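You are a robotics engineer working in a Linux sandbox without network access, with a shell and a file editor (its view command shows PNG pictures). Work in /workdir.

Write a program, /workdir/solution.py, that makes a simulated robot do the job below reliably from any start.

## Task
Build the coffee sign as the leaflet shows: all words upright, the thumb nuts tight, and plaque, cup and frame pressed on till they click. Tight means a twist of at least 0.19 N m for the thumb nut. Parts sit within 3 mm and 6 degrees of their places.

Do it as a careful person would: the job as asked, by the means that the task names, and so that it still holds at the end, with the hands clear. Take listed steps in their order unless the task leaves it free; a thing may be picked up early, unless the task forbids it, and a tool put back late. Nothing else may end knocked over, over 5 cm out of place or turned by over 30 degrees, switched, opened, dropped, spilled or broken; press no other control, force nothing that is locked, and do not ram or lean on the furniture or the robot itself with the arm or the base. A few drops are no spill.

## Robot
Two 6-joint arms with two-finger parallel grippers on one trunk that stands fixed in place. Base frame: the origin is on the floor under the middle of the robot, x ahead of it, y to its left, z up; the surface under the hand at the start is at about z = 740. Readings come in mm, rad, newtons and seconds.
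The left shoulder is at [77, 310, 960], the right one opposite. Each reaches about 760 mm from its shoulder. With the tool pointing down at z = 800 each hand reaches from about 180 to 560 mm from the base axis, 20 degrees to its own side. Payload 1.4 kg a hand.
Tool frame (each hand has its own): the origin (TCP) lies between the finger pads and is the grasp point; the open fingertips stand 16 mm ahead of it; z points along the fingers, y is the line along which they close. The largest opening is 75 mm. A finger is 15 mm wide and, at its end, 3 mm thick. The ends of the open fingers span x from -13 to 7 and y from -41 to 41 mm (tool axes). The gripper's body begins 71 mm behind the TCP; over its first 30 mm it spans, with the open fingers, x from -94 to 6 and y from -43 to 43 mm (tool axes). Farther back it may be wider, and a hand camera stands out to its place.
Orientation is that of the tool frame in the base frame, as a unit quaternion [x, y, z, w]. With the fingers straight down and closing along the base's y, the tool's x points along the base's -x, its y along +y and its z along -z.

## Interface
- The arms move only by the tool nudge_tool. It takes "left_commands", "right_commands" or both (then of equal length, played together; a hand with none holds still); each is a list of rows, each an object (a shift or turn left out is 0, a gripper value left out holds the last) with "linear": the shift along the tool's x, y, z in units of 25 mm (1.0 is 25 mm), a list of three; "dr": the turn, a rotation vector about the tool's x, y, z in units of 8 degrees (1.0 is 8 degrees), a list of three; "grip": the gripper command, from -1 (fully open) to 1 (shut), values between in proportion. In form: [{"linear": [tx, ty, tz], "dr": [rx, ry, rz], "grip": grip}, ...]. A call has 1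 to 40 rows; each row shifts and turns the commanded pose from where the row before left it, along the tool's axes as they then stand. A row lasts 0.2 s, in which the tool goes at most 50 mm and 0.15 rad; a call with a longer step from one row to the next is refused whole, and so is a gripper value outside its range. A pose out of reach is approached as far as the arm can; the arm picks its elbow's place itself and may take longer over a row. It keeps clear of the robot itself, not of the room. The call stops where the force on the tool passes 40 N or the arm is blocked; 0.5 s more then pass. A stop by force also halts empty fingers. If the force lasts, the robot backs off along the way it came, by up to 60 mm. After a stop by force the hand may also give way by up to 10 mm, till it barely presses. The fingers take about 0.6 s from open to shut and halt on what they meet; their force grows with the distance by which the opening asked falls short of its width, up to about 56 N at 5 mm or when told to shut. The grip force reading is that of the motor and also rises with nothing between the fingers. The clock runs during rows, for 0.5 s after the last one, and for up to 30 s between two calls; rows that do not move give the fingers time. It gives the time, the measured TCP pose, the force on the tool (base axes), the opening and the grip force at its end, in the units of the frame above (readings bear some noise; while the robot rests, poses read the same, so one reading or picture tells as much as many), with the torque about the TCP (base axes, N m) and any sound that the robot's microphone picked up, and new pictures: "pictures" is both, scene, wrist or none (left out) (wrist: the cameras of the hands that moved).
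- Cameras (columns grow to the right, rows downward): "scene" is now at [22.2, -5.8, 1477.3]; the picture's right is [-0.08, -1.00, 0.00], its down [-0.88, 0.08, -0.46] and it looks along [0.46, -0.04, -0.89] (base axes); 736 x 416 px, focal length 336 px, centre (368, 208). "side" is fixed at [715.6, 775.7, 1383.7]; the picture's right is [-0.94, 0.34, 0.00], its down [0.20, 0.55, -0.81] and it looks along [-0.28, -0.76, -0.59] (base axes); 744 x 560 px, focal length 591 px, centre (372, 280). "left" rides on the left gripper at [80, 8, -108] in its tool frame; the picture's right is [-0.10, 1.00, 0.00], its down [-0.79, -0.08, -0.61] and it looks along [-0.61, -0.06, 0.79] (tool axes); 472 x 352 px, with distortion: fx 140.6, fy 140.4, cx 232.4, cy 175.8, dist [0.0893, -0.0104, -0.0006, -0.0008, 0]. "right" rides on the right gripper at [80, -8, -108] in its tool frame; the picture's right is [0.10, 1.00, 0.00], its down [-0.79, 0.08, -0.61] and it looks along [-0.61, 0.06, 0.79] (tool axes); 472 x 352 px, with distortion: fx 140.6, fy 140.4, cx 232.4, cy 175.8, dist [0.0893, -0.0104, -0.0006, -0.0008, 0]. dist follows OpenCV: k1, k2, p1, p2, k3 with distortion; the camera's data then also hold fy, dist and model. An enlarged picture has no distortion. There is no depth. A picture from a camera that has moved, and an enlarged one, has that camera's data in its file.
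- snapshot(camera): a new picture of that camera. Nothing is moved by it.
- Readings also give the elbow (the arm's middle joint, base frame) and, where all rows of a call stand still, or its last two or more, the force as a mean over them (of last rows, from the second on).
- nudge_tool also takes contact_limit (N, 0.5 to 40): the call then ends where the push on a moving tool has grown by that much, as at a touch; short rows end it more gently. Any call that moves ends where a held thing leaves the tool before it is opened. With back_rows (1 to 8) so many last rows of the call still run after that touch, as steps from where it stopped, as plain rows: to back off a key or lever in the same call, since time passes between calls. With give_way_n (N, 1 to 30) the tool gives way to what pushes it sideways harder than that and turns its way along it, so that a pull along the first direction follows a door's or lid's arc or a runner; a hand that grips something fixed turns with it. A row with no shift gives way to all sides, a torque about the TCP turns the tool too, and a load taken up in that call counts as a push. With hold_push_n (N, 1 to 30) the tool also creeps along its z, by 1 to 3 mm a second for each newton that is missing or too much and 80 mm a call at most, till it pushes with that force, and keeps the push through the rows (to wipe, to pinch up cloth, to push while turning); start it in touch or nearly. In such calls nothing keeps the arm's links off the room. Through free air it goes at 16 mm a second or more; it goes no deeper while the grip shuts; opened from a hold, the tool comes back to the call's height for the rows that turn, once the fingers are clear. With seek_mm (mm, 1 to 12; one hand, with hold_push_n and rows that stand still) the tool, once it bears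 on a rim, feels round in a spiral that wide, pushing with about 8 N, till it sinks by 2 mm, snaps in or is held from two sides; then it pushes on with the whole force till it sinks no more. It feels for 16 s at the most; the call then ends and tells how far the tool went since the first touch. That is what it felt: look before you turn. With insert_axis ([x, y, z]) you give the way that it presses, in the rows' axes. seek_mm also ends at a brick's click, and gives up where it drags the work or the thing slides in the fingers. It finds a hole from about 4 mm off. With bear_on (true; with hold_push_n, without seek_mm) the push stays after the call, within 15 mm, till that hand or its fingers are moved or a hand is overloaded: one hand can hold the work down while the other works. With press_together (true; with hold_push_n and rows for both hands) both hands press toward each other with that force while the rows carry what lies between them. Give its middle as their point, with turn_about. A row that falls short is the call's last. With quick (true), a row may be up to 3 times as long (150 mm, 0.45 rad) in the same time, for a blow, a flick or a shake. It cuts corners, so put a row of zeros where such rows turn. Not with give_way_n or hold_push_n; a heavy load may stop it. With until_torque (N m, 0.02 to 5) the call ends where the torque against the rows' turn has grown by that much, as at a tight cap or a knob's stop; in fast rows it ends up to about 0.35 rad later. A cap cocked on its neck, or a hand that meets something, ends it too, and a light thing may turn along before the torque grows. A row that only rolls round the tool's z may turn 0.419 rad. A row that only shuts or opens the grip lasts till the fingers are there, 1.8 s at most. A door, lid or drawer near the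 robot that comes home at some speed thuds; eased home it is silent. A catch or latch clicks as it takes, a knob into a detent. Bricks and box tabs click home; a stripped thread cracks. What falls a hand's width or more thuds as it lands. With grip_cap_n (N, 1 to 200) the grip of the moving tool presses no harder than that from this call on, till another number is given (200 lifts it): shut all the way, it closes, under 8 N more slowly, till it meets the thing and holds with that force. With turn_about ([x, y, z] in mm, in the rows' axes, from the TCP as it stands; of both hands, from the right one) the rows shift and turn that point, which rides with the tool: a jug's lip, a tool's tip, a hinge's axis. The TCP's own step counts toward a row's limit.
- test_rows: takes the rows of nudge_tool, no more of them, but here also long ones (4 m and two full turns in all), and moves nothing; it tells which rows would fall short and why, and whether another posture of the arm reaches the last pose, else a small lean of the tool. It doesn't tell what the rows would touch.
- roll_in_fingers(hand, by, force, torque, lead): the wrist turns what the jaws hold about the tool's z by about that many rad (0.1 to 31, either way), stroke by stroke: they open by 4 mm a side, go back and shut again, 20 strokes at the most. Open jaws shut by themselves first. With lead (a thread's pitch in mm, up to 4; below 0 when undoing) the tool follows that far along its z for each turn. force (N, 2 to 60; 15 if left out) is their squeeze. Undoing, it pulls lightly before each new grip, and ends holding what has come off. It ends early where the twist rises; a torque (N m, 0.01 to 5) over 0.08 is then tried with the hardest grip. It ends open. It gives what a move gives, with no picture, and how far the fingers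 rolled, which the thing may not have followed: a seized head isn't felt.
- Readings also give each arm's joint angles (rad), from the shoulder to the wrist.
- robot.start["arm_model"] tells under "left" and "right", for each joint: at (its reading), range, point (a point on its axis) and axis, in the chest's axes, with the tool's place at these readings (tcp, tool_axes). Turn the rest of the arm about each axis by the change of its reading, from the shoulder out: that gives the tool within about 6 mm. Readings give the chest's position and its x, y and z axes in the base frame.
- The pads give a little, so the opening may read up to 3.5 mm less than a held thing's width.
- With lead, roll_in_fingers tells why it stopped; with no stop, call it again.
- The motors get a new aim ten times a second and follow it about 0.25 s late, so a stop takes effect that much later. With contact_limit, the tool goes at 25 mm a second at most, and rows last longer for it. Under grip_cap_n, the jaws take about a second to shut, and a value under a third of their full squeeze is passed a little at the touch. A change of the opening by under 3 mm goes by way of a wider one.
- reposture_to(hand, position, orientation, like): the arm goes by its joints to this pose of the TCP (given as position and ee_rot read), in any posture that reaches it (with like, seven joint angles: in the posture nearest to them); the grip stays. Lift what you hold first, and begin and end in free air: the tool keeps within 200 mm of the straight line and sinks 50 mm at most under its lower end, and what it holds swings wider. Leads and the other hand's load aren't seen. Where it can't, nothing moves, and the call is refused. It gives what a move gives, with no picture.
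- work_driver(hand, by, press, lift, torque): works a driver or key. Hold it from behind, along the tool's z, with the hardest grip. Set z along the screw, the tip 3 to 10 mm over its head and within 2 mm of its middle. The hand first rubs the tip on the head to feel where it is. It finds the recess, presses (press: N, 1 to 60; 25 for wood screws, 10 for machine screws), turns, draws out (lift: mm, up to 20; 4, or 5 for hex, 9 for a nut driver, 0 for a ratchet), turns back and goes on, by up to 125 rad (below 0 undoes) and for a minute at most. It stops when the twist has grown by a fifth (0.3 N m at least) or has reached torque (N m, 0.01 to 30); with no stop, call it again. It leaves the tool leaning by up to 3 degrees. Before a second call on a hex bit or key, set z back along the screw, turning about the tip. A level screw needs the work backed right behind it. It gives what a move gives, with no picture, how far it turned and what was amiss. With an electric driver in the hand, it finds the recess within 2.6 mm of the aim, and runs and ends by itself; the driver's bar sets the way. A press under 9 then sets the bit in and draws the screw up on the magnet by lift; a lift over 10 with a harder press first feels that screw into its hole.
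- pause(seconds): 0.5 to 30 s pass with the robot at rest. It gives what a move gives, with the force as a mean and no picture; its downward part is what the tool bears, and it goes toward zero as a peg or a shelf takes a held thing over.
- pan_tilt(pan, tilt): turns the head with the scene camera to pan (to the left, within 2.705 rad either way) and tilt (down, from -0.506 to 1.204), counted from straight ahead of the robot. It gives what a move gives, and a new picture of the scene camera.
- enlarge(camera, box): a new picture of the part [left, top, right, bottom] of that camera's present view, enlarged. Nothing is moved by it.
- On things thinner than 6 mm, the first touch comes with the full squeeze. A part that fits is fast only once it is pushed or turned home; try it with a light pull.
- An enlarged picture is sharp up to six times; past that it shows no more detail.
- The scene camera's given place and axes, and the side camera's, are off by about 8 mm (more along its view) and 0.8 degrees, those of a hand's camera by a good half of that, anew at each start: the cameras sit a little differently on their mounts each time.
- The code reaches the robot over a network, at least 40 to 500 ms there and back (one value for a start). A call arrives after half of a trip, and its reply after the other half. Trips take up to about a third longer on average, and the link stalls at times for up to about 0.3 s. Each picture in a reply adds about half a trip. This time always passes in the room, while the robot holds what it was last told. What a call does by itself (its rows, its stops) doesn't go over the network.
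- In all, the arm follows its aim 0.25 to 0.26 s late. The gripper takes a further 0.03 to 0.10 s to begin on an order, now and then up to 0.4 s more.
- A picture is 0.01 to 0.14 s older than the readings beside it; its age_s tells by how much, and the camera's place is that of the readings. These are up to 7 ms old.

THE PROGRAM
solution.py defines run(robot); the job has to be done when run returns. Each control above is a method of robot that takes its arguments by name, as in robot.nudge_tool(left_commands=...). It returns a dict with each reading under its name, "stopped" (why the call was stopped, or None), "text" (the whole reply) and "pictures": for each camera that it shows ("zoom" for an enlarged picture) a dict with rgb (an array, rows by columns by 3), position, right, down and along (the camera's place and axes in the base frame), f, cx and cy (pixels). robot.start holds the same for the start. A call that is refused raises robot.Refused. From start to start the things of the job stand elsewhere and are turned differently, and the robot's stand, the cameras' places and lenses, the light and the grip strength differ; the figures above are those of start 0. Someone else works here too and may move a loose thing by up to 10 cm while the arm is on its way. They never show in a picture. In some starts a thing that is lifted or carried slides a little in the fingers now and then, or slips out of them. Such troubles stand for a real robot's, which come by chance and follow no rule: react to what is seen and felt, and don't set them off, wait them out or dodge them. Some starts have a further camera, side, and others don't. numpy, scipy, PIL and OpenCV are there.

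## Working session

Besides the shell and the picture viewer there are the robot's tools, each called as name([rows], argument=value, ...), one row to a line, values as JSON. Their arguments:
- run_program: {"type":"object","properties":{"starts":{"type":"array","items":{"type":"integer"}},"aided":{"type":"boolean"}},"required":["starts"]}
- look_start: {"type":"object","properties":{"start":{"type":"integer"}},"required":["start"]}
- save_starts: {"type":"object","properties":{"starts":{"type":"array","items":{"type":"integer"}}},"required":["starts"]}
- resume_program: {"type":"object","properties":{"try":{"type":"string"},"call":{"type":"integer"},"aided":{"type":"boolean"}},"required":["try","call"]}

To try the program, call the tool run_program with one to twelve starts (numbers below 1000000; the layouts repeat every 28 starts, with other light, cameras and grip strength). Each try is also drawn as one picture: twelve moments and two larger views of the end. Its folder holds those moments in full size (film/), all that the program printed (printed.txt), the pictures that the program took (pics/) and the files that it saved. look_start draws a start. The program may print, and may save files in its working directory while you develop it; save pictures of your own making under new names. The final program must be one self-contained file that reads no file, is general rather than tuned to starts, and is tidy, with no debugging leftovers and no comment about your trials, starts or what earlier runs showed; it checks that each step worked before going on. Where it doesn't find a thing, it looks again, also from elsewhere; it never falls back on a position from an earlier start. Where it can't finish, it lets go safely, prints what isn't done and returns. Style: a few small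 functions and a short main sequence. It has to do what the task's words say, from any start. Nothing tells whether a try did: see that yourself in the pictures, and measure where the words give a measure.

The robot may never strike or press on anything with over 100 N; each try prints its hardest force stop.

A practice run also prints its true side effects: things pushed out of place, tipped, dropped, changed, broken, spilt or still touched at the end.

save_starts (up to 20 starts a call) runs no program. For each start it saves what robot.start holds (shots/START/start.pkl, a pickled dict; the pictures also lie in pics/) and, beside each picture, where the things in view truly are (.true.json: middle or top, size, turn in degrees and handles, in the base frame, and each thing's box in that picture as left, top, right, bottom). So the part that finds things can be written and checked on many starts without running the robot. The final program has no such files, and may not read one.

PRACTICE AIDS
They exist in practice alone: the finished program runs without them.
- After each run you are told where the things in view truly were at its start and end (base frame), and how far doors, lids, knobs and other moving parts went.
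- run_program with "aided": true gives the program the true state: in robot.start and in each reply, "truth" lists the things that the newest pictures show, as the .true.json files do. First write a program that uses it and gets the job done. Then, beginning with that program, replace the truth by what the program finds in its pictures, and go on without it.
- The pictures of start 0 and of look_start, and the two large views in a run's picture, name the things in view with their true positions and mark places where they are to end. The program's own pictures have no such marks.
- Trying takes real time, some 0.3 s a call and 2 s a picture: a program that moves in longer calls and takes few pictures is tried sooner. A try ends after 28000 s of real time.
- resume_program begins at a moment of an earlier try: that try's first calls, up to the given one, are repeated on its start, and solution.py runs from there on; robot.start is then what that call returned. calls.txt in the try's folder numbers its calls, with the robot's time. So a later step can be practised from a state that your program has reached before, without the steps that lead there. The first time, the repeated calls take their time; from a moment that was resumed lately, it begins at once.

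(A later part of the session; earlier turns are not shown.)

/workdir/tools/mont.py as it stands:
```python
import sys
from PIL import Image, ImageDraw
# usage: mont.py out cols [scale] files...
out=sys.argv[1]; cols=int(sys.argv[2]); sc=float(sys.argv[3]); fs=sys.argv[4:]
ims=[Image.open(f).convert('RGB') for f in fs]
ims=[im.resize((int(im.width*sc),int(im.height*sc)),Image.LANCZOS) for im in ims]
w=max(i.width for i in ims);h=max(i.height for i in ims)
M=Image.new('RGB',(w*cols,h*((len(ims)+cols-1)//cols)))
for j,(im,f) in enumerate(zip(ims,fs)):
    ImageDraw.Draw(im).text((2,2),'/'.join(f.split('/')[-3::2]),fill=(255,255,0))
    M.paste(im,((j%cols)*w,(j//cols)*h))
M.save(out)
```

```bash
cd /workdir; d=$(ls -d runs/* | tail -1); ls $d; cut -c1-700 $d/printed.txt
```

```text
calls.txt
film
film.png
log.pkl
pics
printed.txt
solution.py
/workdir/runs/004_start0 2 ['Refused', 'start']
rep 1.1 [399.2, -99.7, 861.2] [ 0.23 -0.11 -0.23] [-5.5, -3.0, 0.1] [0.48, 0.686, 0.0, 1.375, 1.077, 1.569, 0.483] None
{'stopped': None, 'time_s': 1.1, 'left_position': [264.7, 454.1, 1014.2], 'left_ee_rot': [-0.003, 1.0, 0.004, 0.0], 'left_ft_force': [-0.4, -0.6, -0.9], 'left_ft_torque': [0.0, 0.02, -0.02], 'left_opening': 74.9, 'left_grasp_force': 0.2, 'left_joint angles': [-0.55, 0.08, 0.0, 1.606, 1.45, 1.578, -0.546], 'left_elbow': [94.5, 319.9, 1221.3], 'right_position': [399.2, -99.7, 861.2], 'right_ee_rot': [0.002, 1.0, 0.002, 0.001], 'right_ft_force': [-5.5, -3.0, 0.1], 'right_ft_torque': [0.03, 0.03, -0.01], 'right_opening': 75.1, 'right_grasp_force': 0.0, 'right_joint angles': [0.48, 0.686, 0.0, 1.375, 1.077, 1.569, 0.483], 'right_elbow': [227.3, -213.9, 1163.1], 'chest position': [-0.1, -0.0, 960.
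pause 2.9 [399.7, -99.2, 861.0] [ 0.23 -0.11 -0.11] [-3.9, -1.8, 0.3] [0.482, 0.688, 0.0, 1.374, 1.077, 1.569, 0.483] None
pause 5.7 [399.8, -99.3, 860.9] [ 0.23 -0.11 -0.11] [-2.6, -1.0, 0.2] [0.482, 0.689, 0.0, 1.372, 1.077, 1.569, 0.483] None
zero 6.7 [399.9, -99.3, 860.9] [ 0.23 -0.23 -0.11] [-3.2, -1.9, -0.3] [0.482, 0.689, 0.0, 1.372, 1.077, 1.569, 0.483] None
zero 7.7 [400.2, -99.3, 860.9] [ 0.34 -0.23 -0.23] [1.5, 0.5, 0.8] [0.48, 0.688, 0.0, 1.372, 1.075, 1.569, 0.483] None
zero 8.6 [400.0, -99.4, 860.8] [ 0.23 -0.23 -0.23] [0.1, -0.4, 1.2] [0.48, 0.689, 0.0, 1.372, 1.075, 1.569, 0.483] None
ax0 1 9.6 [398.4, -99.8, 860.1] [ 0.11  0.11 -0.11] [1.8, 0.2, 0.1] [0.482, 0.688, 0.0, 1.379, 1.075, 1.569, 0.483] None
ax0 1 10.6 [397.8, -99.3, 859.7] [ 0.11  0.11 -0.11] [1.9, 0.3, 0.6] [0.482, 0.688, 0.0, 1.379, 1.075, 1.569, 0.483] None
ax0 1 11.6 [395.5, -100.4, 859.0] [0.   0.34 0.  ] [1.3, 0.1, -0.7] [0.483, 0.684, 0.0, 1.391, 1.073, 1.569, 0.483] None
ax0 1 12.6 [394.8, -100.3, 859.1] [0.   0.34 0.  ] [4.0, 1.9, -0.7] [0.483, 0.679, 0.0, 1.398, 1.068, 1.569, 0.483] None
ax0 1 13.5 [394.6, -100.4, 859.0] [0.   0.34 0.  ] [3.4, 2.0, -0.8] [0.483, 0.679, 0.0, 1.398, 1.068, 1.569, 0.483] None
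ax0 1 14.5 [393.7, -100.8, 858.9] [0.   0.34 0.  ] [3.6, 0.9, 0.4] [0.485, 0.675, 0.0, 1.405, 1.066, 1.569, 0.483] None
ax0 -1 15.5 [393.4, -100.4, 858.9] [0.   0.34 0.11] [2.3, 0.5, -0.7] [0.485, 0.675, 0.0, 1.405, 1.066, 1.569, 0.483] None
ax0 -1 16.5 [396.0, -99.3, 860.2] [ 0.23 -0.11  0.11] [-3.2, -1.4, -0.2] [0.485, 0.677, 0.0, 1.395, 1.066, 1.569, 0.483] None
ax0 -1 17.5 [396.7, -100.0, 860.8] [ 0.23 -0.23  0.  ] [-2.6, -2.0, -1.0] [0.483, 0.677, 0.0, 1.393, 1.068, 1.569, 0.483] None
ax0 -1 18.4 [398.2, -99.1, 860.2] [ 0.34 -0.23  0.  ] [-3.3, -1.1, -0.3] [0.483, 0.682, 0.0, 1.386, 1.068, 1.569, 0.483] None
ax0 -1 19.4 [399.5, -99.1, 860.9] [ 0.34 -0.34 -0.11] [-3.0, -2.1, 0.1] [0.482, 0.684, 0.0, 1.379, 1.072, 1.569, 0.483] None
ax0 -1 20.4 [399.9, -99.1, 860.6] [ 0.34 -0.34 -0.11] [-4.6, -2.3, -0.5] [0.482, 0.688, 0.0, 1.375, 1.072, 1.569, 0.483] None
ax1 1 21.4 [400.1, -98.9, 860.8] [ 0.34 -0.34 -0.11] [-3.0, -1.5, 1.2] [0.482, 0.688, 0.0, 1.375, 1.072, 1.569, 0.483] None
ax1 1 22.4 [400.5, -97.1, 861.1] [ 0.34 -0.34  0.11] [2.1, 0.5, 0.9] [0.485, 0.691, 0.0, 1.367, 1.075, 1.569, 0.483] None
ax1 1 23.4 [399.9, -97.1, 860.9] [ 0.34 -0.34  0.11] [-1.2, -2.1, 0.4] [0.487, 0.691, 0.0, 1.368, 1.075, 1.569, 0.483] None
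ax1 1 24.4 [400.3, -96.8, 860.6] [ 0.34 -0.23  0.11] [-3.6, -1.4, -0.3] [0.487, 0.695, 0.0, 1.365, 1.077, 1.569, 0.483] None
ax1 1 25.4 [400.4, -95.2, 860.8] [ 0.34 -0.34  0.23] [-4.0, -2.3, -0.5] [0.489, 0.696, 0.0, 1.358, 1.08, 1.569, 0.485] None
ax1 1 26.4 [400.1, -93.8, 860.8] [ 0.34 -0.34  0.34] [-3.5, -2.4, 0.1] [0.492, 0.7, 0.0, 1.354, 1.08, 1.569, 0.487] None
ax1 -1 27.4 [400.5, -94.3, 860.6] [ 0.34 -0.34  0.23] [-3.5, -1.6, 0.0] [0.49, 0.7, 0.0, 1.354, 1.08, 1.569, 0.487] None
ax1 -1 28.3 [401.1, -95.1, 860.5] [ 0.34 -0.34  0.11] [1.9, 0.8, 0.1] [0.489, 0.7, 0.0, 1.356, 1.08, 1.569, 0.487] None
ax1 -1 29.3 [399.5, -96.4, 859.3] [0.11 0.   0.11] [2.2, 1.5, -0.3] [0.487, 0.698, 0.0, 1.363, 1.08, 1.569, 0.485] None
ax1 -1 30.3 [399.7, -96.9, 859.2] [0.11 0.   0.  ] [-1.1, 0.3, 0.3] [0.485, 0.7, 0.0, 1.363, 1.08, 1.569, 0.485] None
ax1 -1 31.3 [400.2, -98.0, 859.6] [ 0.11  0.   -0.11] [5.1, 2.6, -1.2] [0.483, 0.698, 0.0, 1.363, 1.08, 1.569, 0.483] None
ax1 -1 32.3 [399.3, -99.0, 858.8] [ 0.    0.23 -0.11] [3.9, 1.9, -0.3] [0.482, 0.698, 0.0, 1.368, 1.08, 1.569, 0.483] None
ax2 1 33.3 [399.1, -99.7, 858.0] [ 0.    0.34 -0.11] [3.0, 2.5, 0.0] [0.482, 0.698, 0.0, 1.372, 1.077, 1.569, 0.483] None
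ax2 1 34.2 [398.9, -99.5, 857.1] [ 0.    0.34 -0.11] [3.1, 1.6, -0.5] [0.482, 0.698, 0.0, 1.375, 1.073, 1.569, 0.483] None
ax2 1 35.2 [399.2, -99.5, 856.9] [ 0.    0.34 -0.11] [0.1, -0.3, -0.5] [0.482, 0.698, 0.0, 1.375, 1.073, 1.569, 0.483] None
ax2 1 36.2 [399.2, -99.2, 855.8] [ 0.    0.23 -0.11] [2.1, 2.0, -1.0] [0.482, 0.698, 0.0, 1.379, 1.066, 1.569, 0.483] None
ax2 1 37.2 [399.4, -98.9, 855.3] [ 0.11  0.11 -0.11] [1.1, 1.1, 1.1] [0.482, 0.698, 0.0, 1.381, 1.063, 1.569, 0.483] None
ax2 1 38.1 [399.2, -99.4, 854.9] [ 0.11  0.11 -0.11] [1.8, 0.9, 0.1] [0.482, 0.698, 0.0, 1.382, 1.061, 1.569, 0.483] None
ax2 -1 39.1 [399.1, -99.2, 854.9] [ 0.11  0.11 -0.11] [-1.7, -0.6, -0.2] [0.482, 0.698, 0.0, 1.382, 1.063, 1.569, 0.483] None
ax2 -1 40.1 [399.6, -99.3, 855.2] [ 0.11  0.11 -0.11] [-1.9, -0.6, -1.4] [0.482, 0.698, 0.0, 1.381, 1.063, 1.569, 0.482] None
ax2 -1 41.1 [400.1, -99.4, 856.1] [ 0.11  0.   -0.11] [-0.9, 0.0, -2.0] [0.48, 0.698, 0.0, 1.377, 1.065, 1.569, 0.482] None
ax2 -1 42.0 [400.0, -99.4, 856.5] [ 0.11  0.   -0.11] [2.4, 0.0, -0.9] [0.48, 0.696, 0.0, 1.377, 1.066, 1.569, 0.482] None
ax2 -1 43.0 [399.6, -98.8, 857.2] [0.11 0.   0.  ] [-1.7, -1.3, -0.7] [0.482, 0.696, 0.0, 1.375, 1.068, 1.569, 0.482] None
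ax2 -1 44.0 [400.0, -99.4, 857.7] [ 0.11  0.   -0.11] [1.8, 0.5, -1.5] [0.482, 0.695, 0.0, 1.375, 1.07, 1.569, 0.482] None
big 1 45.8 [400.1, -48.9, 861.1] [ 0.34 -0.23  0.34] [-3.9, -2.7, -0.1] [0.578, 0.796, 0.0, 1.185, 1.154, 1.567, 0.572] None
pause 47.5 [400.3, -48.7, 861.2] [ 0.34 -0.34  0.34] [-3.2, -2.7, -0.9] [0.578, 0.796, 0.0, 1.185, 1.152, 1.567, 0.572] None
zero 49.3 [400.3, -48.7, 861.2] [ 0.34 -0.34  0.34] [-2.1, -2.5, -0.8] [0.578, 0.798, 0.0, 1.185, 1.152, 1.567, 0.572] None
big -1 51.1 [398.1, -99.4, 859.1] [-0.11  0.34 -0.11] [2.8, 2.6, -0.1] [0.483, 0.693, 0.0, 1.374, 1.08, 1.569, 0.485] None
pause 52.9 [398.0, -99.5, 859.1] [-0.11  0.34 -0.23] [2.8, 1.6, -0.3] [0.482, 0.693, 0.0, 1.374, 1.08, 1.569, 0.485] None
zero 54.6 [398.0, -99.5, 859.1] [-0.11  0.34 -0.23] [3.5, 2.5, 0.7] [0.482, 0.693, 0.0, 1.374, 1.08, 1.569, 0.485] None
time_s: 54.6
left_position: [264.7, 454.0, 1014.3]
left_ee_rot: [-0.003, 1.0, 0.004, 0.0]
left_ft_force: [-0.5, 1.0, 0.4]
left_mean force: [0.05, 0.19, 0.21]
left_ft_torque: [-0.02, 0.04, 0.0]
left_opening: 74.9
left_grasp_force: 0.0
left_joint angles: [-0.55, 0.08, 0.0, 1.606, 1.45, 1.578, -0.546]
left_elbow: [96.1, 322.4, 1219.9]
right_position: [398.0, -99.5, 859.1]
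right_ee_rot: [0.002, 1.0, -0.001, -0.003]
right_ft_force: [3.5, 2.5, 0.7]
right_mean force: [3.1, 1.65, -0.05]
right_ft_torque: [0.0, 0.06, -0.02]
right_opening: 75.1
right_grasp_force: 0.1
right_joint angles: [0.482, 0.693, 0.0, 1.374, 1.08, 1.569, 0.485]
right_elbow: [227.0, -212.6, 1163.6]
right joints allow a turn about the tool's z of: [1.571, -2.618]
chest position: [-0.1, -0.0, 960.0]
chest axes: [[1.0, 0.0, 0.0], [0.0, 1.0, 0.0], [0.0, 0.0, 1.0]]
head pan, tilt: [-0.086, 1.093]
{'stopped': None, 'text': 'right hand would fall short: row 1 (row 1: joint 4 at its end (1 is at the shoulder); short by 208.0 mm and 0.0 rad; no clear posture reaches the last pose from here)', 'right hand would fall short': 'row 1 (row 1: joint 4 at its end (1 is at the shoulder); short by 208.0 mm and 0.0 rad; no clear posture reaches the last pose from here)', 'truth': [{'name': 'sign board', 'centre': [504.0, -41.0, 758.0], 'size': [280.0, 200.0, 37.0], 'yaw': -84.0, 'tilt': 0, 'foot_top_z': [740.0, 777.0]}, {'name': 'letter tag', 'centre': [472.0, 178.0, 745.0], 'size': [56.0, 108.0, 11.0], 'yaw': 100.0, 'tilt': 0, 'foot_top_z': [740.0, 751.0]}, {'name': 'letter tag', 'centre': [477.0
real 31.229302883148193
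view 57.7 [431.0, -59.8, 861.3] [ 0.46 -0.46  0.34] [-3.5, -2.1, -0.3] [0.525, 0.897, 0.0, 1.005, 1.23, 1.569, 0.518] None
{'position': array([350.7, -68.4, 968.7]), 'right': array([-0.1 ,  0.99,  0.01]), 'down': array([0.78, 0.08, 0.62]), 'along': array([ 0.61,  0.07, -0.79]), 'f': 293.8, 'cx': 229.0, 'cy': 258.9, 'age_s': 0.02, 'rgb': (351, 472, 3)}
view 61.3 [448.9, -120.0, 828.6] [-0.11  0.34 -0.23] [4.5, 0.8, -0.1] [0.393, 0.887, 0.0, 1.157, 1.103, 1.571, 0.396] None
{'position': array([ 369.8, -127.3,  937.1]), 'right': array([-0.09,  1.  , -0.  ]), 'down': array([0.79, 0.08, 0.61]), 'along': array([ 0.61,  0.06, -0.79]), 'f': 293.8, 'cx': 229.0, 'cy': 258.9, 'age_s': 0.029, 'rgb': (351, 472, 3)}
view 65.1 [429.3, -40.3, 818.7] [ 0.12  0.   59.75] [-1.6, -1.9, -1.0] [0.649, 1.007, 0.0, 0.97, 1.164, 1.569, -0.393] None
{'position': array([ 396.3, -112.9,  927. ]), 'right': array([-0.91,  0.42,  0.  ]), 'down': array([0.33, 0.72, 0.61]), 'along': array([ 0.26,  0.56, -0.79]), 'f': 293.8, 'cx': 229.0, 'cy': 258.9, 'age_s': 0.04, 'rgb': (351, 472, 3)}
view 69.2 [449.0, -80.9, 828.5] [ -0.24   0.   -59.75] [2.3, 2.0, 0.0] [0.415, 0.799, 0.0, 1.314, 1.031, 1.573, 1.457] None
{'position': array([402.7, -15.7, 936.8]), 'right': array([ 0.81,  0.59, -0.  ]), 'down': array([ 0.47, -0.64,  0.61]), 'along': array([ 0.36, -0.5 , -0.79]), 'f': 293.8, 'cx': 229.0, 'cy': 258.9, 'age_s': 0.034, 'rgb': (351, 472, 3)}
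view 73.2 [412.4, 12.4, 898.6] [ 1.97 -3.94 29.92] [-5.5, -4.0, -3.4] [0.707, 1.045, 0.0, 0.567, 1.452, 1.571, 0.185] None
{'position': array([ 341.7,  -39.3, 1000.6]), 'right': array([-0.58,  0.81,  0.01]), 'down': array([0.61, 0.43, 0.67]), 'along': array([ 0.54,  0.39, -0.74]), 'f': 293.8, 'cx': 229.0, 'cy': 258.9, 'age_s': 0.022, 'rgb': (351, 472, 3)}
view 77.3 [469.0, -100.7, 798.7] [ -0.     0.27 109.95] [3.2, 2.3, -0.9] [0.55, 0.894, 0.0, 1.269, 0.984, 1.574, -1.368] None
{'position': array([ 504. , -172.5,  907.3]), 'right': array([-0.9 , -0.43,  0.  ]), 'down': array([-0.34,  0.72,  0.61]), 'along': array([-0.26,  0.55, -0.79]), 'f': 293.8, 'cx': 229.0, 'cy': 258.9, 'age_s': 0.03, 'rgb': (351, 472, 3)}
{'stopped': None, 'text': '2.77 times; it has an f, cx and cy of its own', '2.77 times; it has an f, cx and cy of its own': '', 'truth': [{'name': 'sign board', 'centre': [504.0, -41.0, 758.0], 'size': [280.0, 200.0, 37.0], 'yaw': -84.0, 'tilt': 0, 'foot_top_z': [740.0, 777.0]}, {'name': 'letter tag', 'centre': [472.0, 178.0, 745.0], 'size': [56.0, 108.0, 11.0], 'yaw': 100.0, 'tilt': 0, 'foot_top_z': [740.0, 751.0]}, {'name': 'letter tag', 'centre': [477.0, 365.0, 745.0], 'size': [56.0, 108.0, 11.0], 'yaw': -151.0, 'tilt': 0, 'foot_top_z': [740.0, 751.0]}, {'name': 'letter tag', 'centre': [508.0, 260.0, 745.0], 'size': [56.0, 108.0, 11.0], 'yaw': -89.0, 'tilt': 0, 'foot_top_z': [740.0, 751.0
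1.09 times; it has an f, cx and cy of its own {'position': array([ 504. , -172.6,  907.4]), 'right': array([-0.9 , -0.43,  0.  ]), 'down': array([-0.34,  0.72,  0.61]), 'along': array([-0.26,  0.55, -0.79]), 'f': 153.7, 'cx': 233.3, 'cy': 174.8, 'age_s': 0.047, 'rgb': (351, 472, 3)}
3.20 times; it has an f, cx and cy of its own {'position': array([ 504. , -172.6,  907.4]), 'right': array([-0.9 , -0.43,  0.  ]), 'down': array([-0.34,  0.72,  0.61]), 'along': array([-0.26,  0.55, -0.79]), 'f': 449.4, 'cx': 662.7, 'cy': 505.7, 'age_s': 0.023, 'rgb': (351, 472, 3)}
5.86 times; it has an f, cx and cy of its own {'position': array([ 504. , -172.6,  907.4]), 'right': array([-0.9 , -0.43,  0.  ]), 'down': array([-0.34,  0.72,  0.61]), 'along': array([-0.26,  0.55, -0.79]), 'f': 824.0, 'cx': 215.2, 'cy': 174.0, 'age_s': 0.032, 'rgb': (351, 472, 3)}
real 21.36057996749878
```

```bash
cd /workdir; P=runs/004_start0/pics; ls $P/*.png | tr '\n' ' '; python3 tools/mont.py pics/a.png 3 1 $P/0[5-7]?_right.png; python3 tools/mont.py pics/b.png 3 1 $P/0{52,56,60,64,68,72,74,75,76}_zoom.png;  python3 tools/mont.py pics/c.png 2 1 $P/0{53,57,61,65,69,73}_zoom.png
```

```text
runs/004_start0/pics/000_left.png runs/004_start0/pics/000_right.png runs/004_start0/pics/000_scene.png runs/004_start0/pics/000_side.png runs/004_start0/pics/060_right.png runs/004_start0/pics/061_zoom.png runs/004_start0/pics/063_zoom.png runs/004_start0/pics/065_right.png runs/004_start0/pics/066_zoom.png runs/004_start0/pics/067_zoom.png runs/004_start0/pics/070_right.png runs/004_start0/pics/071_zoom.png runs/004_start0/pics/072_zoom.png runs/004_start0/pics/074_right.png runs/004_start0/pics/076_zoom.png runs/004_start0/pics/077_zoom.png runs/004_start0/pics/079_right.png runs/004_start0/pics/080_zoom.png runs/004_start0/pics/081_zoom.png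 runs/004_start0/pics/084_right.png runs/004_start0/pics/085_zoom.png runs/004_start0/pics/086_zoom.png runs/004_start0/pics/087_zoom.png runs/004_start0/pics/088_zoom.png runs/004_start0/pics/089_zoom.png Traceback (most recent call last):
  File "/workdir/tools/mont.py", line 5, in <module>
    ims=[Image.open(f).convert('RGB') for f in fs]
         ~~~~~~~~~~^^^
    fp = builtins.open(filename, "rb")
FileNotFoundError: [Errno 2] No such file or directory: 'runs/004_start0/pics/052_zoom.png'
Traceback (most recent call last):
  File "/workdir/tools/mont.py", line 5, in <module>
    ims=[Image.open(f).convert('RGB') for f in fs]
         ~~~~~~~~~~^^^
FileNotFoundError: [Errno 2] No such file or directory: 'runs/004_start0/pics/053_zoom.png'
```

View /workdir/pics/a.png

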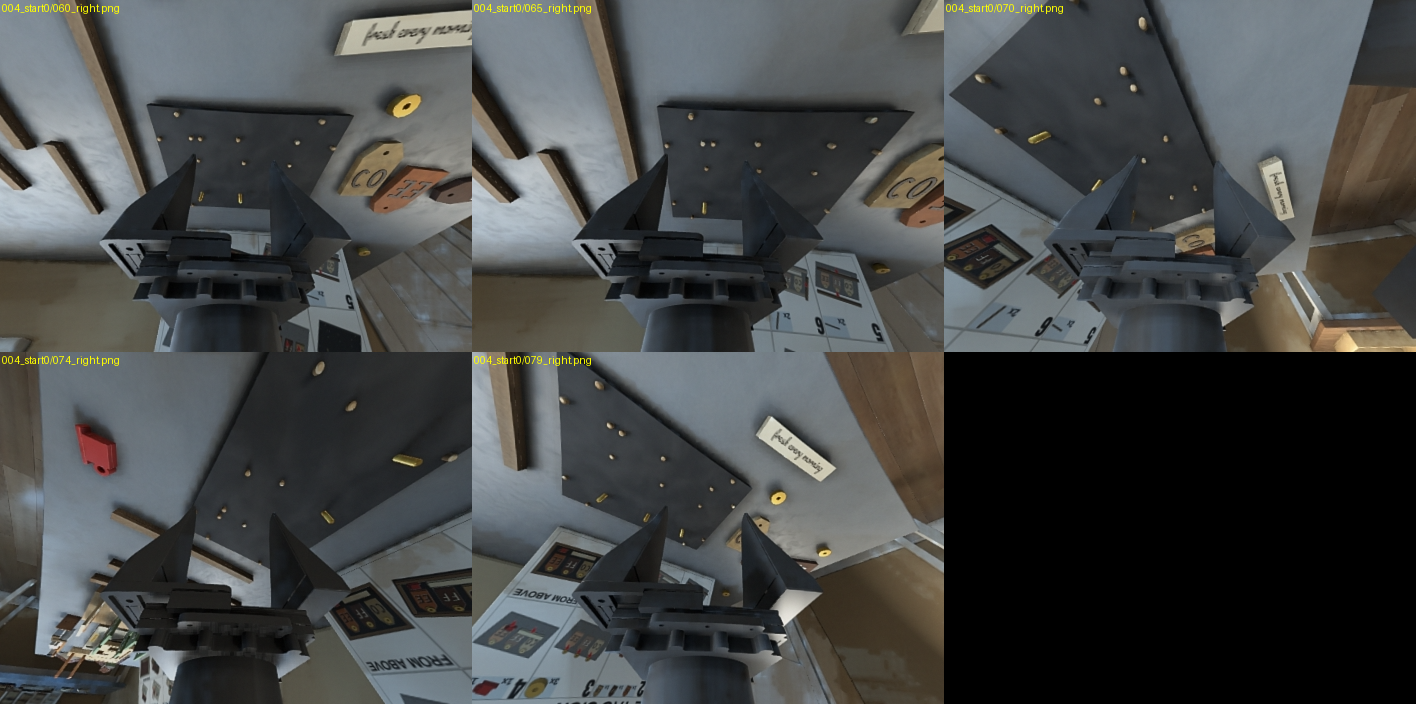

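View /workdir/pics/b.png

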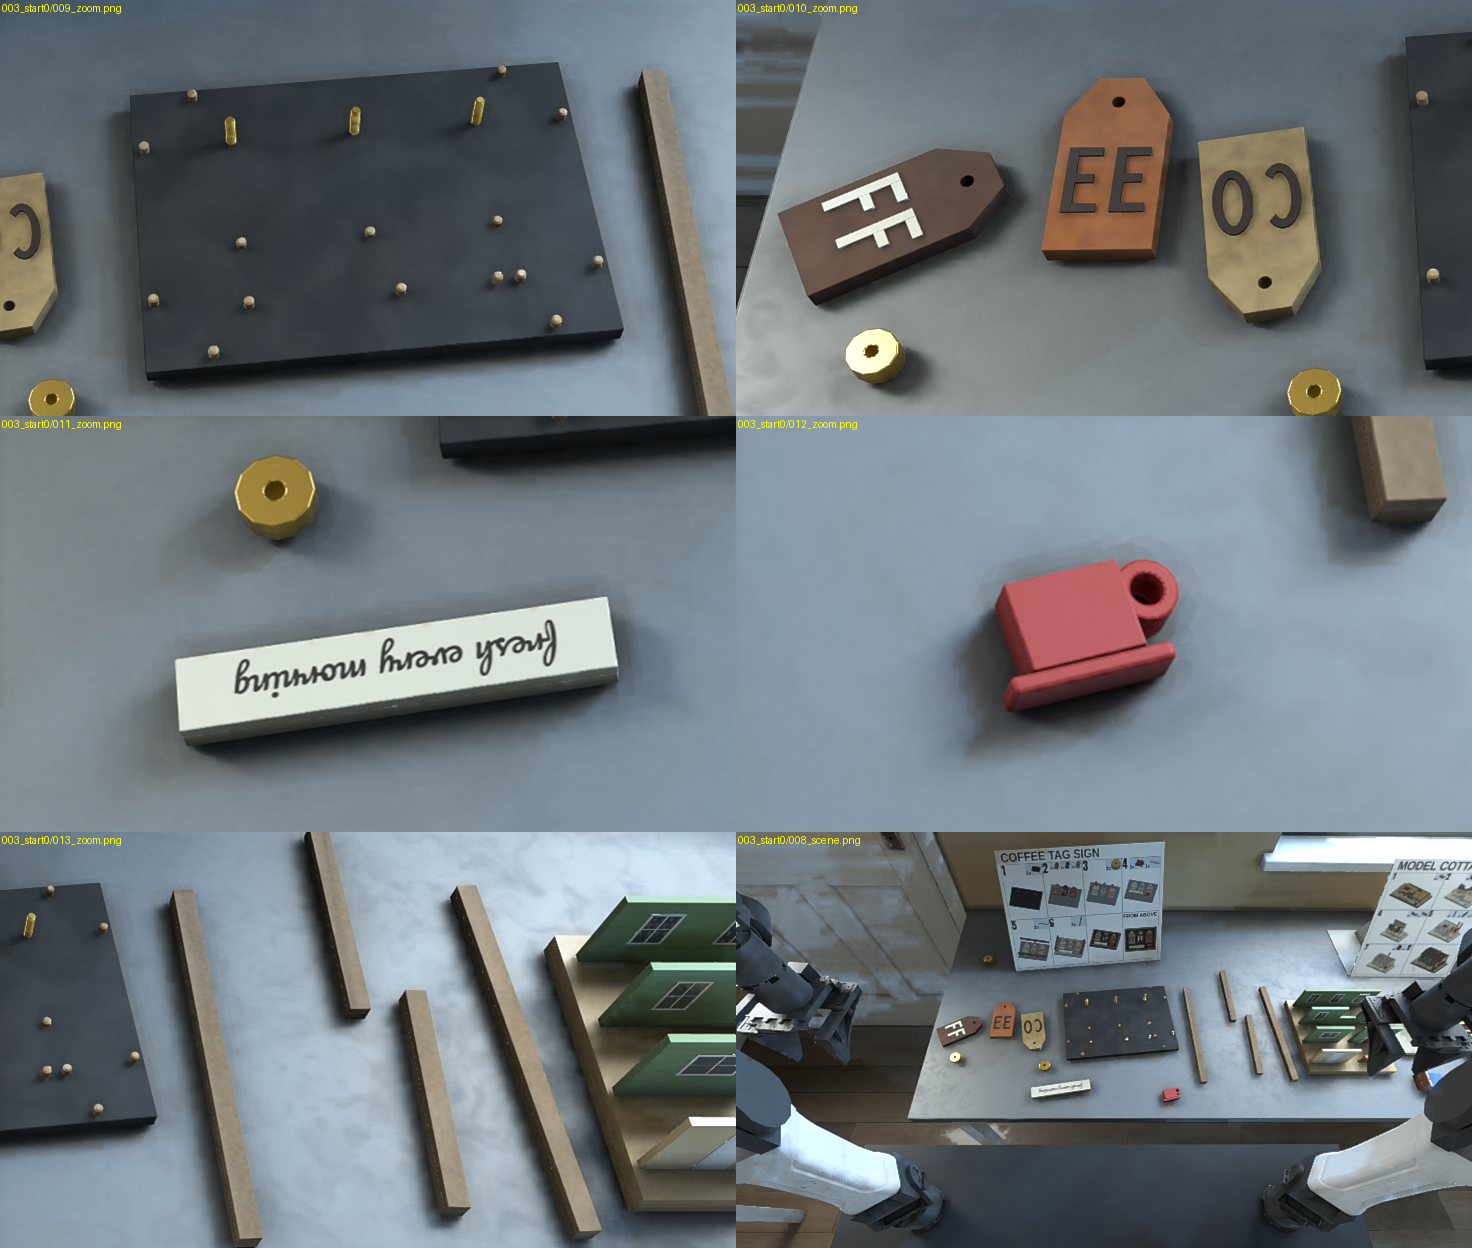

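View /workdir/pics/c.png

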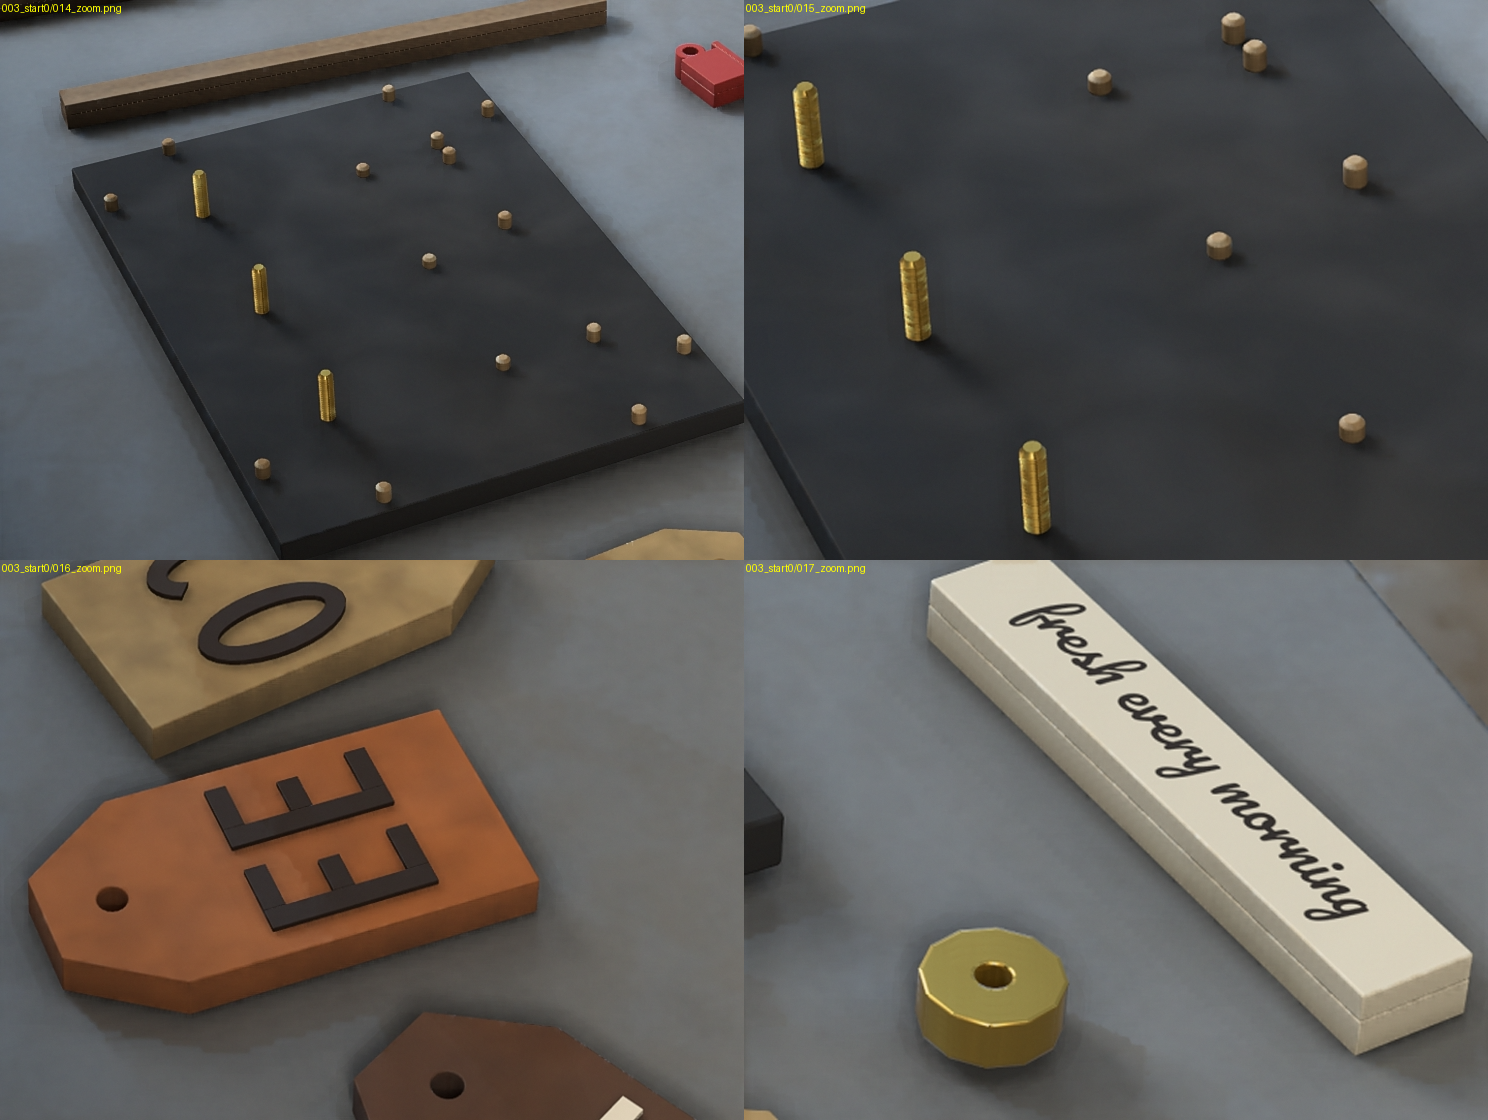

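```bash
cd /workdir; P=runs/004_start0/pics; python3 tools/mont.py pics/b.png 3 1 $P/0{61,71,85,87,88,89}_zoom.png;  python3 tools/mont.py pics/c.png 3 0.66 $P/0{63,67,72,77,81,86}_zoom.png; cat $P/061_zoom.json $P/060_right.json; python3 - <<'E'
import pickle
for i in range(0,28,3):
    s=pickle.load(open(f'shots/{i}/start.pkl','rb'))
    from scipy.spatial.transform import Rotation as Rot
    import numpy as np
    np.set_printoptions(precision=3,suppress=True,linewidth=200)
    out=[]
    for h in ('left','right'):
        p=s['pictures'][h]; R=Rot.from_quat(s[h+'_ee_rot']).as_matrix()
        out+=[R.T@(p['position']-s[h+'_position']),R.T@p['along'],p['f'],p['rgb'].shape]
    p=s['pictures']['scene']
    print(i,*out,p['position'],p['f'],p['rgb'].shape,s['head pan, tilt'])
E
```

```text
{"position": [350.7, -68.4, 968.7], "right": [-0.1038, 0.9946, 0.0061], "down": [0.7821, 0.0777, 0.6183], "along": [0.6144, 0.0689, -0.786], "f": 293.8, "cx": 229.0, "cy": 258.9, "age_s": 0.02}{"position": [350.7, -68.4, 968.7], "right": [-0.1038, 0.9946, 0.0061], "down": [0.7821, 0.0778, 0.6182], "along": [0.6144, 0.0689, -0.786], "f": 140.6, "cx": 232.4, "cy": 175.8, "fy": 140.4, "dist": [0.0893, -0.0104, -0.0006, -0.0008, 0], "model": "radial", "age_s": 0.031}0 [  79.471    7.781 -107.842] [-0.61  -0.059  0.79 ] 140.6 (352, 472, 3) [  79.384   -7.759 -108.402] [-0.609  0.06   0.791] 140.6 (352, 472, 3) [  22.2   -5.8 1477.3] 336.3 (416, 736, 3) [-0.086, 1.093]
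3 [  79.531    7.337 -107.547] [-0.609 -0.061  0.791] 140.6 (352, 472, 3) [  79.753   -8.087 -108.5  ] [-0.608  0.059  0.792] 140.6 (352, 472, 3) [  24.7  -13.4 1480.6] 279.3 (416, 736, 3) [-0.187, 1.047]
6 [  79.122    7.965 -107.586] [-0.608 -0.061  0.791] 140.6 (352, 472, 3) [  79.556   -7.828 -108.456] [-0.609  0.057  0.791] 140.6 (352, 472, 3) [  24.9    2.2 1479.6] 344.9 (416, 736, 3) [0.031, 1.059]
9 [  79.558    7.739 -107.643] [-0.609 -0.06   0.791] 140.6 (352, 472, 3) [  79.566   -7.849 -108.216] [-0.609  0.058  0.791] 140.6 (352, 472, 3) [  27.3    0.2 1481.8] 337.5 (416, 736, 3) [0.003, 1.028]
12 [  80.139    8.358 -107.733] [-0.61 -0.06  0.79] 140.6 (352, 472, 3) [  80.048   -7.469 -108.448] [-0.611  0.059  0.79 ] 140.6 (352, 472, 3) [  27.2    3.1 1481.8] 340.7 (416, 736, 3) [0.044, 1.03]
15 [  79.719    7.38  -107.469] [-0.611 -0.059  0.789] 140.6 (352, 472, 3) [  80.018   -8.131 -108.212] [-0.611  0.061  0.789] 140.6 (352, 472, 3) [  38.9  -11.5 1496.9] 290.3 (416, 736, 3) [-0.134, 0.84]
18 [  80.171    8.159 -107.766] [-0.609 -0.06   0.791] 140.6 (352, 472, 3) [  79.798   -7.33  -108.467] [-0.607  0.059  0.792] 140.6 (352, 472, 3) [  10.3  -20.2 1470.5] 273.7 (416, 736, 3) [-0.344, 1.197]
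21 [  80.287    8.108 -107.751] [-0.607 -0.061  0.792] 140.6 (352, 472, 3) [  80.249   -7.391 -108.426] [-0.608  0.06   0.792] 140.6 (352, 472, 3) [  25.5    0.8 1480.2] 330.0 (416, 736, 3) [0.01, 1.052]
24 [  79.718    7.95  -107.693] [-0.61  -0.059  0.79 ] 140.6 (352, 472, 3) [  79.848   -7.355 -108.264] [-0.61   0.059  0.79 ] 140.6 (352, 472, 3) [  23.3   -3.1 1478.1] 274.6 (416, 736, 3) [-0.044, 1.08]
27 [  80.598    7.13  -107.771] [-0.611 -0.058  0.79 ] 140.6 (352, 472, 3) [  80.582   -7.576 -108.385] [-0.611  0.059  0.79 ] 140.6 (352, 472, 3) [  23.4    3.6 1478.3] 270.8 (416, 736, 3) [0.052, 1.079]
```

View /workdir/pics/b.png

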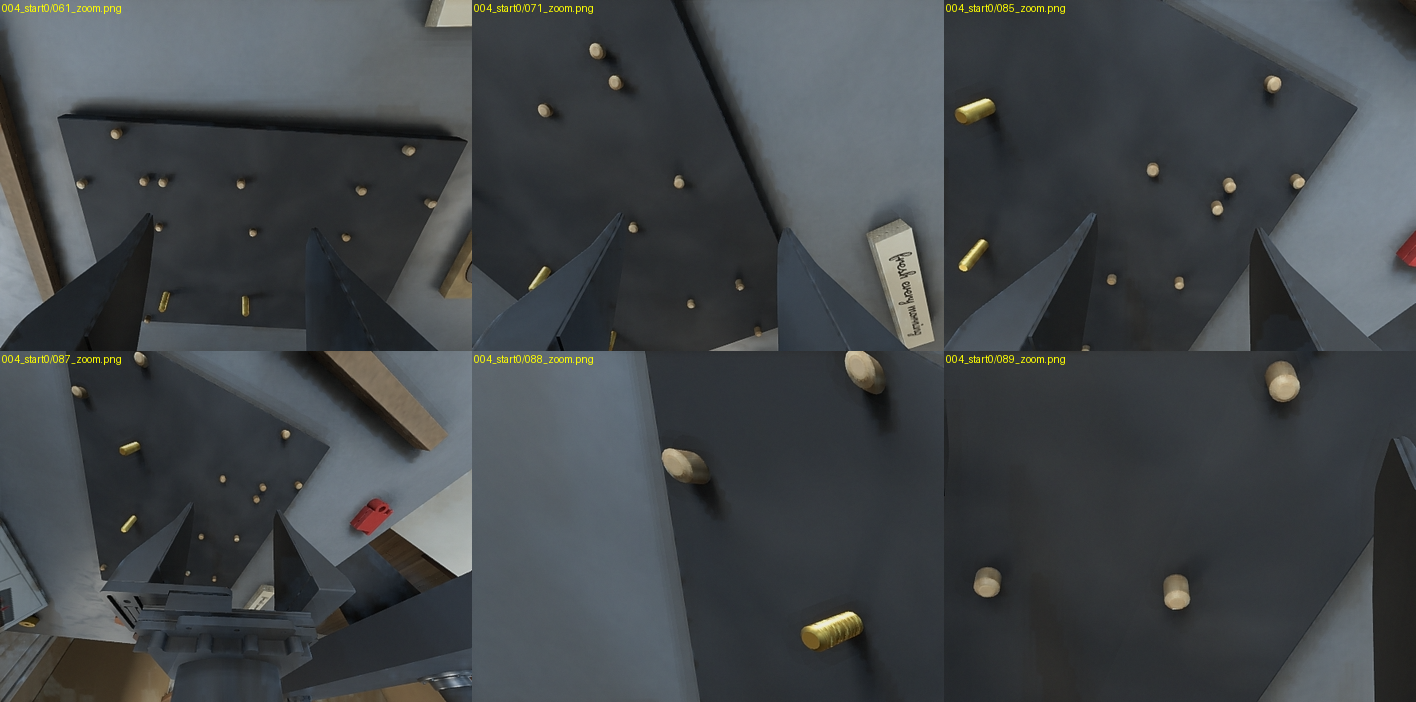

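View /workdir/pics/c.png

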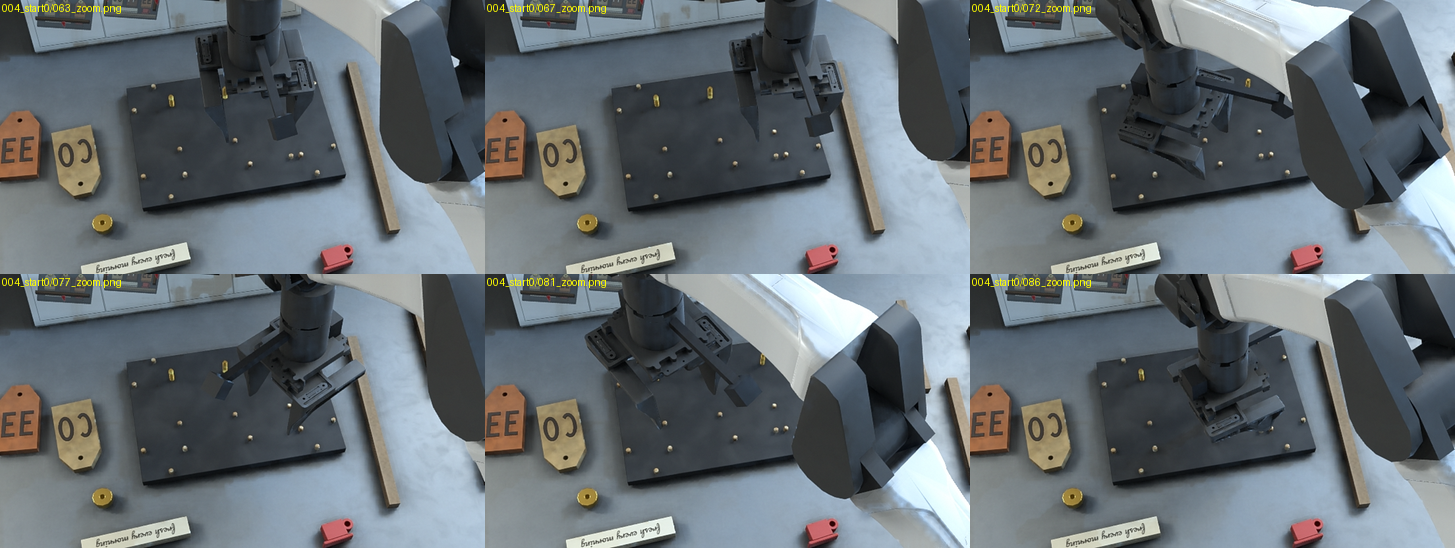

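```bash
cd /workdir; cat > exp/geo0.py <<'E'
import json,numpy as np,cv2
from scipy.optimize import least_squares
from scipy.spatial.transform import Rotation as Rot
np.set_printoptions(precision=2,suppress=True,linewidth=200)
P='runs/003_start0/pics/'
def cam(n):
    j=json.load(open(P+n+'_zoom.json')); j['R']=np.array([j['right'],j['down'],j['along']]).T; j['p']=np.array(j['position']); return j
def adj(c,x):
    c=dict(c); c['R']=Rot.from_rotvec(x[:3]).as_matrix()@c['R']; c['p']=c['p']+x[3:6]; return c
def proj(c,X):
    d=(X-c['p'])@c['R']; return d[:,:2]/d[:,2:]*c['f']+[c['cx'],c['cy']]
def back(c,uv,z):
    uv=np.array(uv,float); d=np.c_[(uv-[c['cx'],c['cy']])/c['f'],np.ones(len(uv))]@c['R'].T
    return c['p']+d*((z-c['p'][2])/d[:,2])[:,None]
A=cam('009');B=cam('014')
a=np.array([(130,96),(558,62),(623,329),(147,373),(192,93),(502,69),(144,145),(563,111),(153,298),(598,259),(213,350),(557,319),(241,241),(370,230),(498,219),(249,300),(401,287),(497,275),(521,273),(231,141),(355,131),(477,121),(230,120),(355,110),(480,100)],float)
b=np.array([(280,544),(72,168),(469,72),(np.nan,np.nan),(262,463),(111,197),(383,486),(168,141),(639,408),(389,88),(684,338),(488,103),(503,357),(429,256),(363,166),(594,326),(505,214),(449,150),(437,134),(327,416),(261,309),(202,213),(326,372),(259,267),(200,172)],float)
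Rb=Rot.from_euler('z',-84,degrees=True).as_matrix(); pb=np.array([504,-41,740.])
C=np.array([[-140,100,10],[140,100,10],[140,-100,10],[-140,-100,10.]])
X0=(back(A,a[4:],756)-pb)@Rb
def res(x):
    X=np.r_[C,x[12:].reshape(-1,3)]@Rb.T+pb
    return np.r_[np.nan_to_num(np.r_[(proj(adj(A,x[:6]),X)-a).ravel(),(proj(adj(B,x[6:12]),X)-b).ravel()]),x[:12]/np.tile([.014]*3+[8]*3,2)*.7]
s=least_squares(res,np.r_[np.zeros(12),X0.ravel()],x_scale='jac')
print(np.degrees(s.x[:3]),s.x[3:6],np.degrees(s.x[6:9]),s.x[9:12],np.abs(s.fun).max())
print(s.x[12:].reshape(-1,3))
def loc(n,uv,z,c,yaw,side=False):
    cc=adj(cam(n),s.x[6:12] if side else s.x[:6])
    X=(back(cc,uv,740+z)-[*c,740])@Rot.from_euler('z',yaw,degrees=True).as_matrix(); print(X[:,:2].round(1).tolist())
print('tag EE'); loc('016',[(439,149),(538,320),(190,421),(64,398),(29,319),(105,241),(112,338),(96,338),(128,338)],10,(508,260),-89,True)
print('cup'); loc('012',[(265,170),(379,143),(408,228),(296,256),(277,262),(434,225),(440,240),(282,279),(412,173),(443,173),(412,143),(396,173),(428,173)],14,(301,-159),-76)
print('plaque'); loc('011',[(175,243),(608,181),(618,249),(179,316)],14,(314,98),99)
print('nut'); loc('011',[(275,74),(263,74),(287,74),(235,74),(315,74)],14,(373,140),0)
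E
python3 exp/geo0.py; python3 - <<'E'
from PIL import Image
P='/workdir/runs/003_start0/pics/'
M=Image.new('RGB',(1500,1100))
M.paste(Image.open(P+'012_zoom.png').crop((240,120,460,310)).resize((660,570),Image.LANCZOS),(0,0))
M.paste(Image.open(P+'018_zoom.png').crop((270,190,570,420)).resize((750,575),Image.LANCZOS),(700,0))
M.paste(Image.open(P+'015_zoom.png').crop((130,230,230,360)).resize((400,520),Image.LANCZOS),(0,580))
M.paste(Image.open(P+'015_zoom.png').crop((440,140,640,270)).resize((800,520),Image.LANCZOS),(420,580))
M.save('/workdir/pics/a.png')
E
```

```text
[-0.41  0.25 -0.1 ] [-1.75  2.62  8.49] [-0.23  0.34  0.65] [ 2.08 11.68  0.  ] 1.0216294709369773
[[-100.53   92.79   16.89]
 [ 100.72   92.68   16.31]
 [-133.09   55.18   17.02]
 [ 133.52   55.36   16.48]
 [-133.26  -55.18   17.38]
 [ 132.93  -55.1    16.65]
 [-100.61  -92.77   17.31]
 [ 100.63  -92.83   16.66]
 [ -78.46  -20.13   15.7 ]
 [  -0.04  -20.04   15.39]
 [  78.51  -20.02   14.78]
 [ -77.35  -62.3    17.35]
 [  12.92  -62.26   16.98]
 [  70.84  -59.93   16.93]
 [  85.29  -60.07   17.12]
 [ -78.29   57.42   11.21]
 [   0.62   57.41   10.79]
 [  79.16   57.42   10.74]
 [ -78.3    56.75   33.8 ]
 [  -0.3    57.02   33.51]
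 [  78.29   56.79   33.42]]
tag EE
[[25.4, -53.6], [-30.3, -53.5], [-30.3, 29.9], [-14.8, 53.6], [9.1, 53.7], [25.2, 30.0], [-2.4, 38.1], [-1.2, 41.4], [-3.7, 34.7]]
cup
[[-17.9, 11.2], [10.3, 11.1], [9.7, -10.4], [-17.9, -10.6], [-22.6, -10.9], [15.8, -11.2], [15.8, -14.9], [-22.8, -15.0], [15.3, 2.2], [22.3, 0.4], [17.9, 9.2], [11.6, 3.1], [18.9, 1.3]]
plaque
[[67.7, -9.8], [-68.8, -9.6], [-68.8, 13.6], [67.7, 14.4]]
nut
[[-1.6, 0.2], [-1.6, 4.1], [-1.6, -3.7], [-1.6, 13.1], [-1.6, -12.8]]
```

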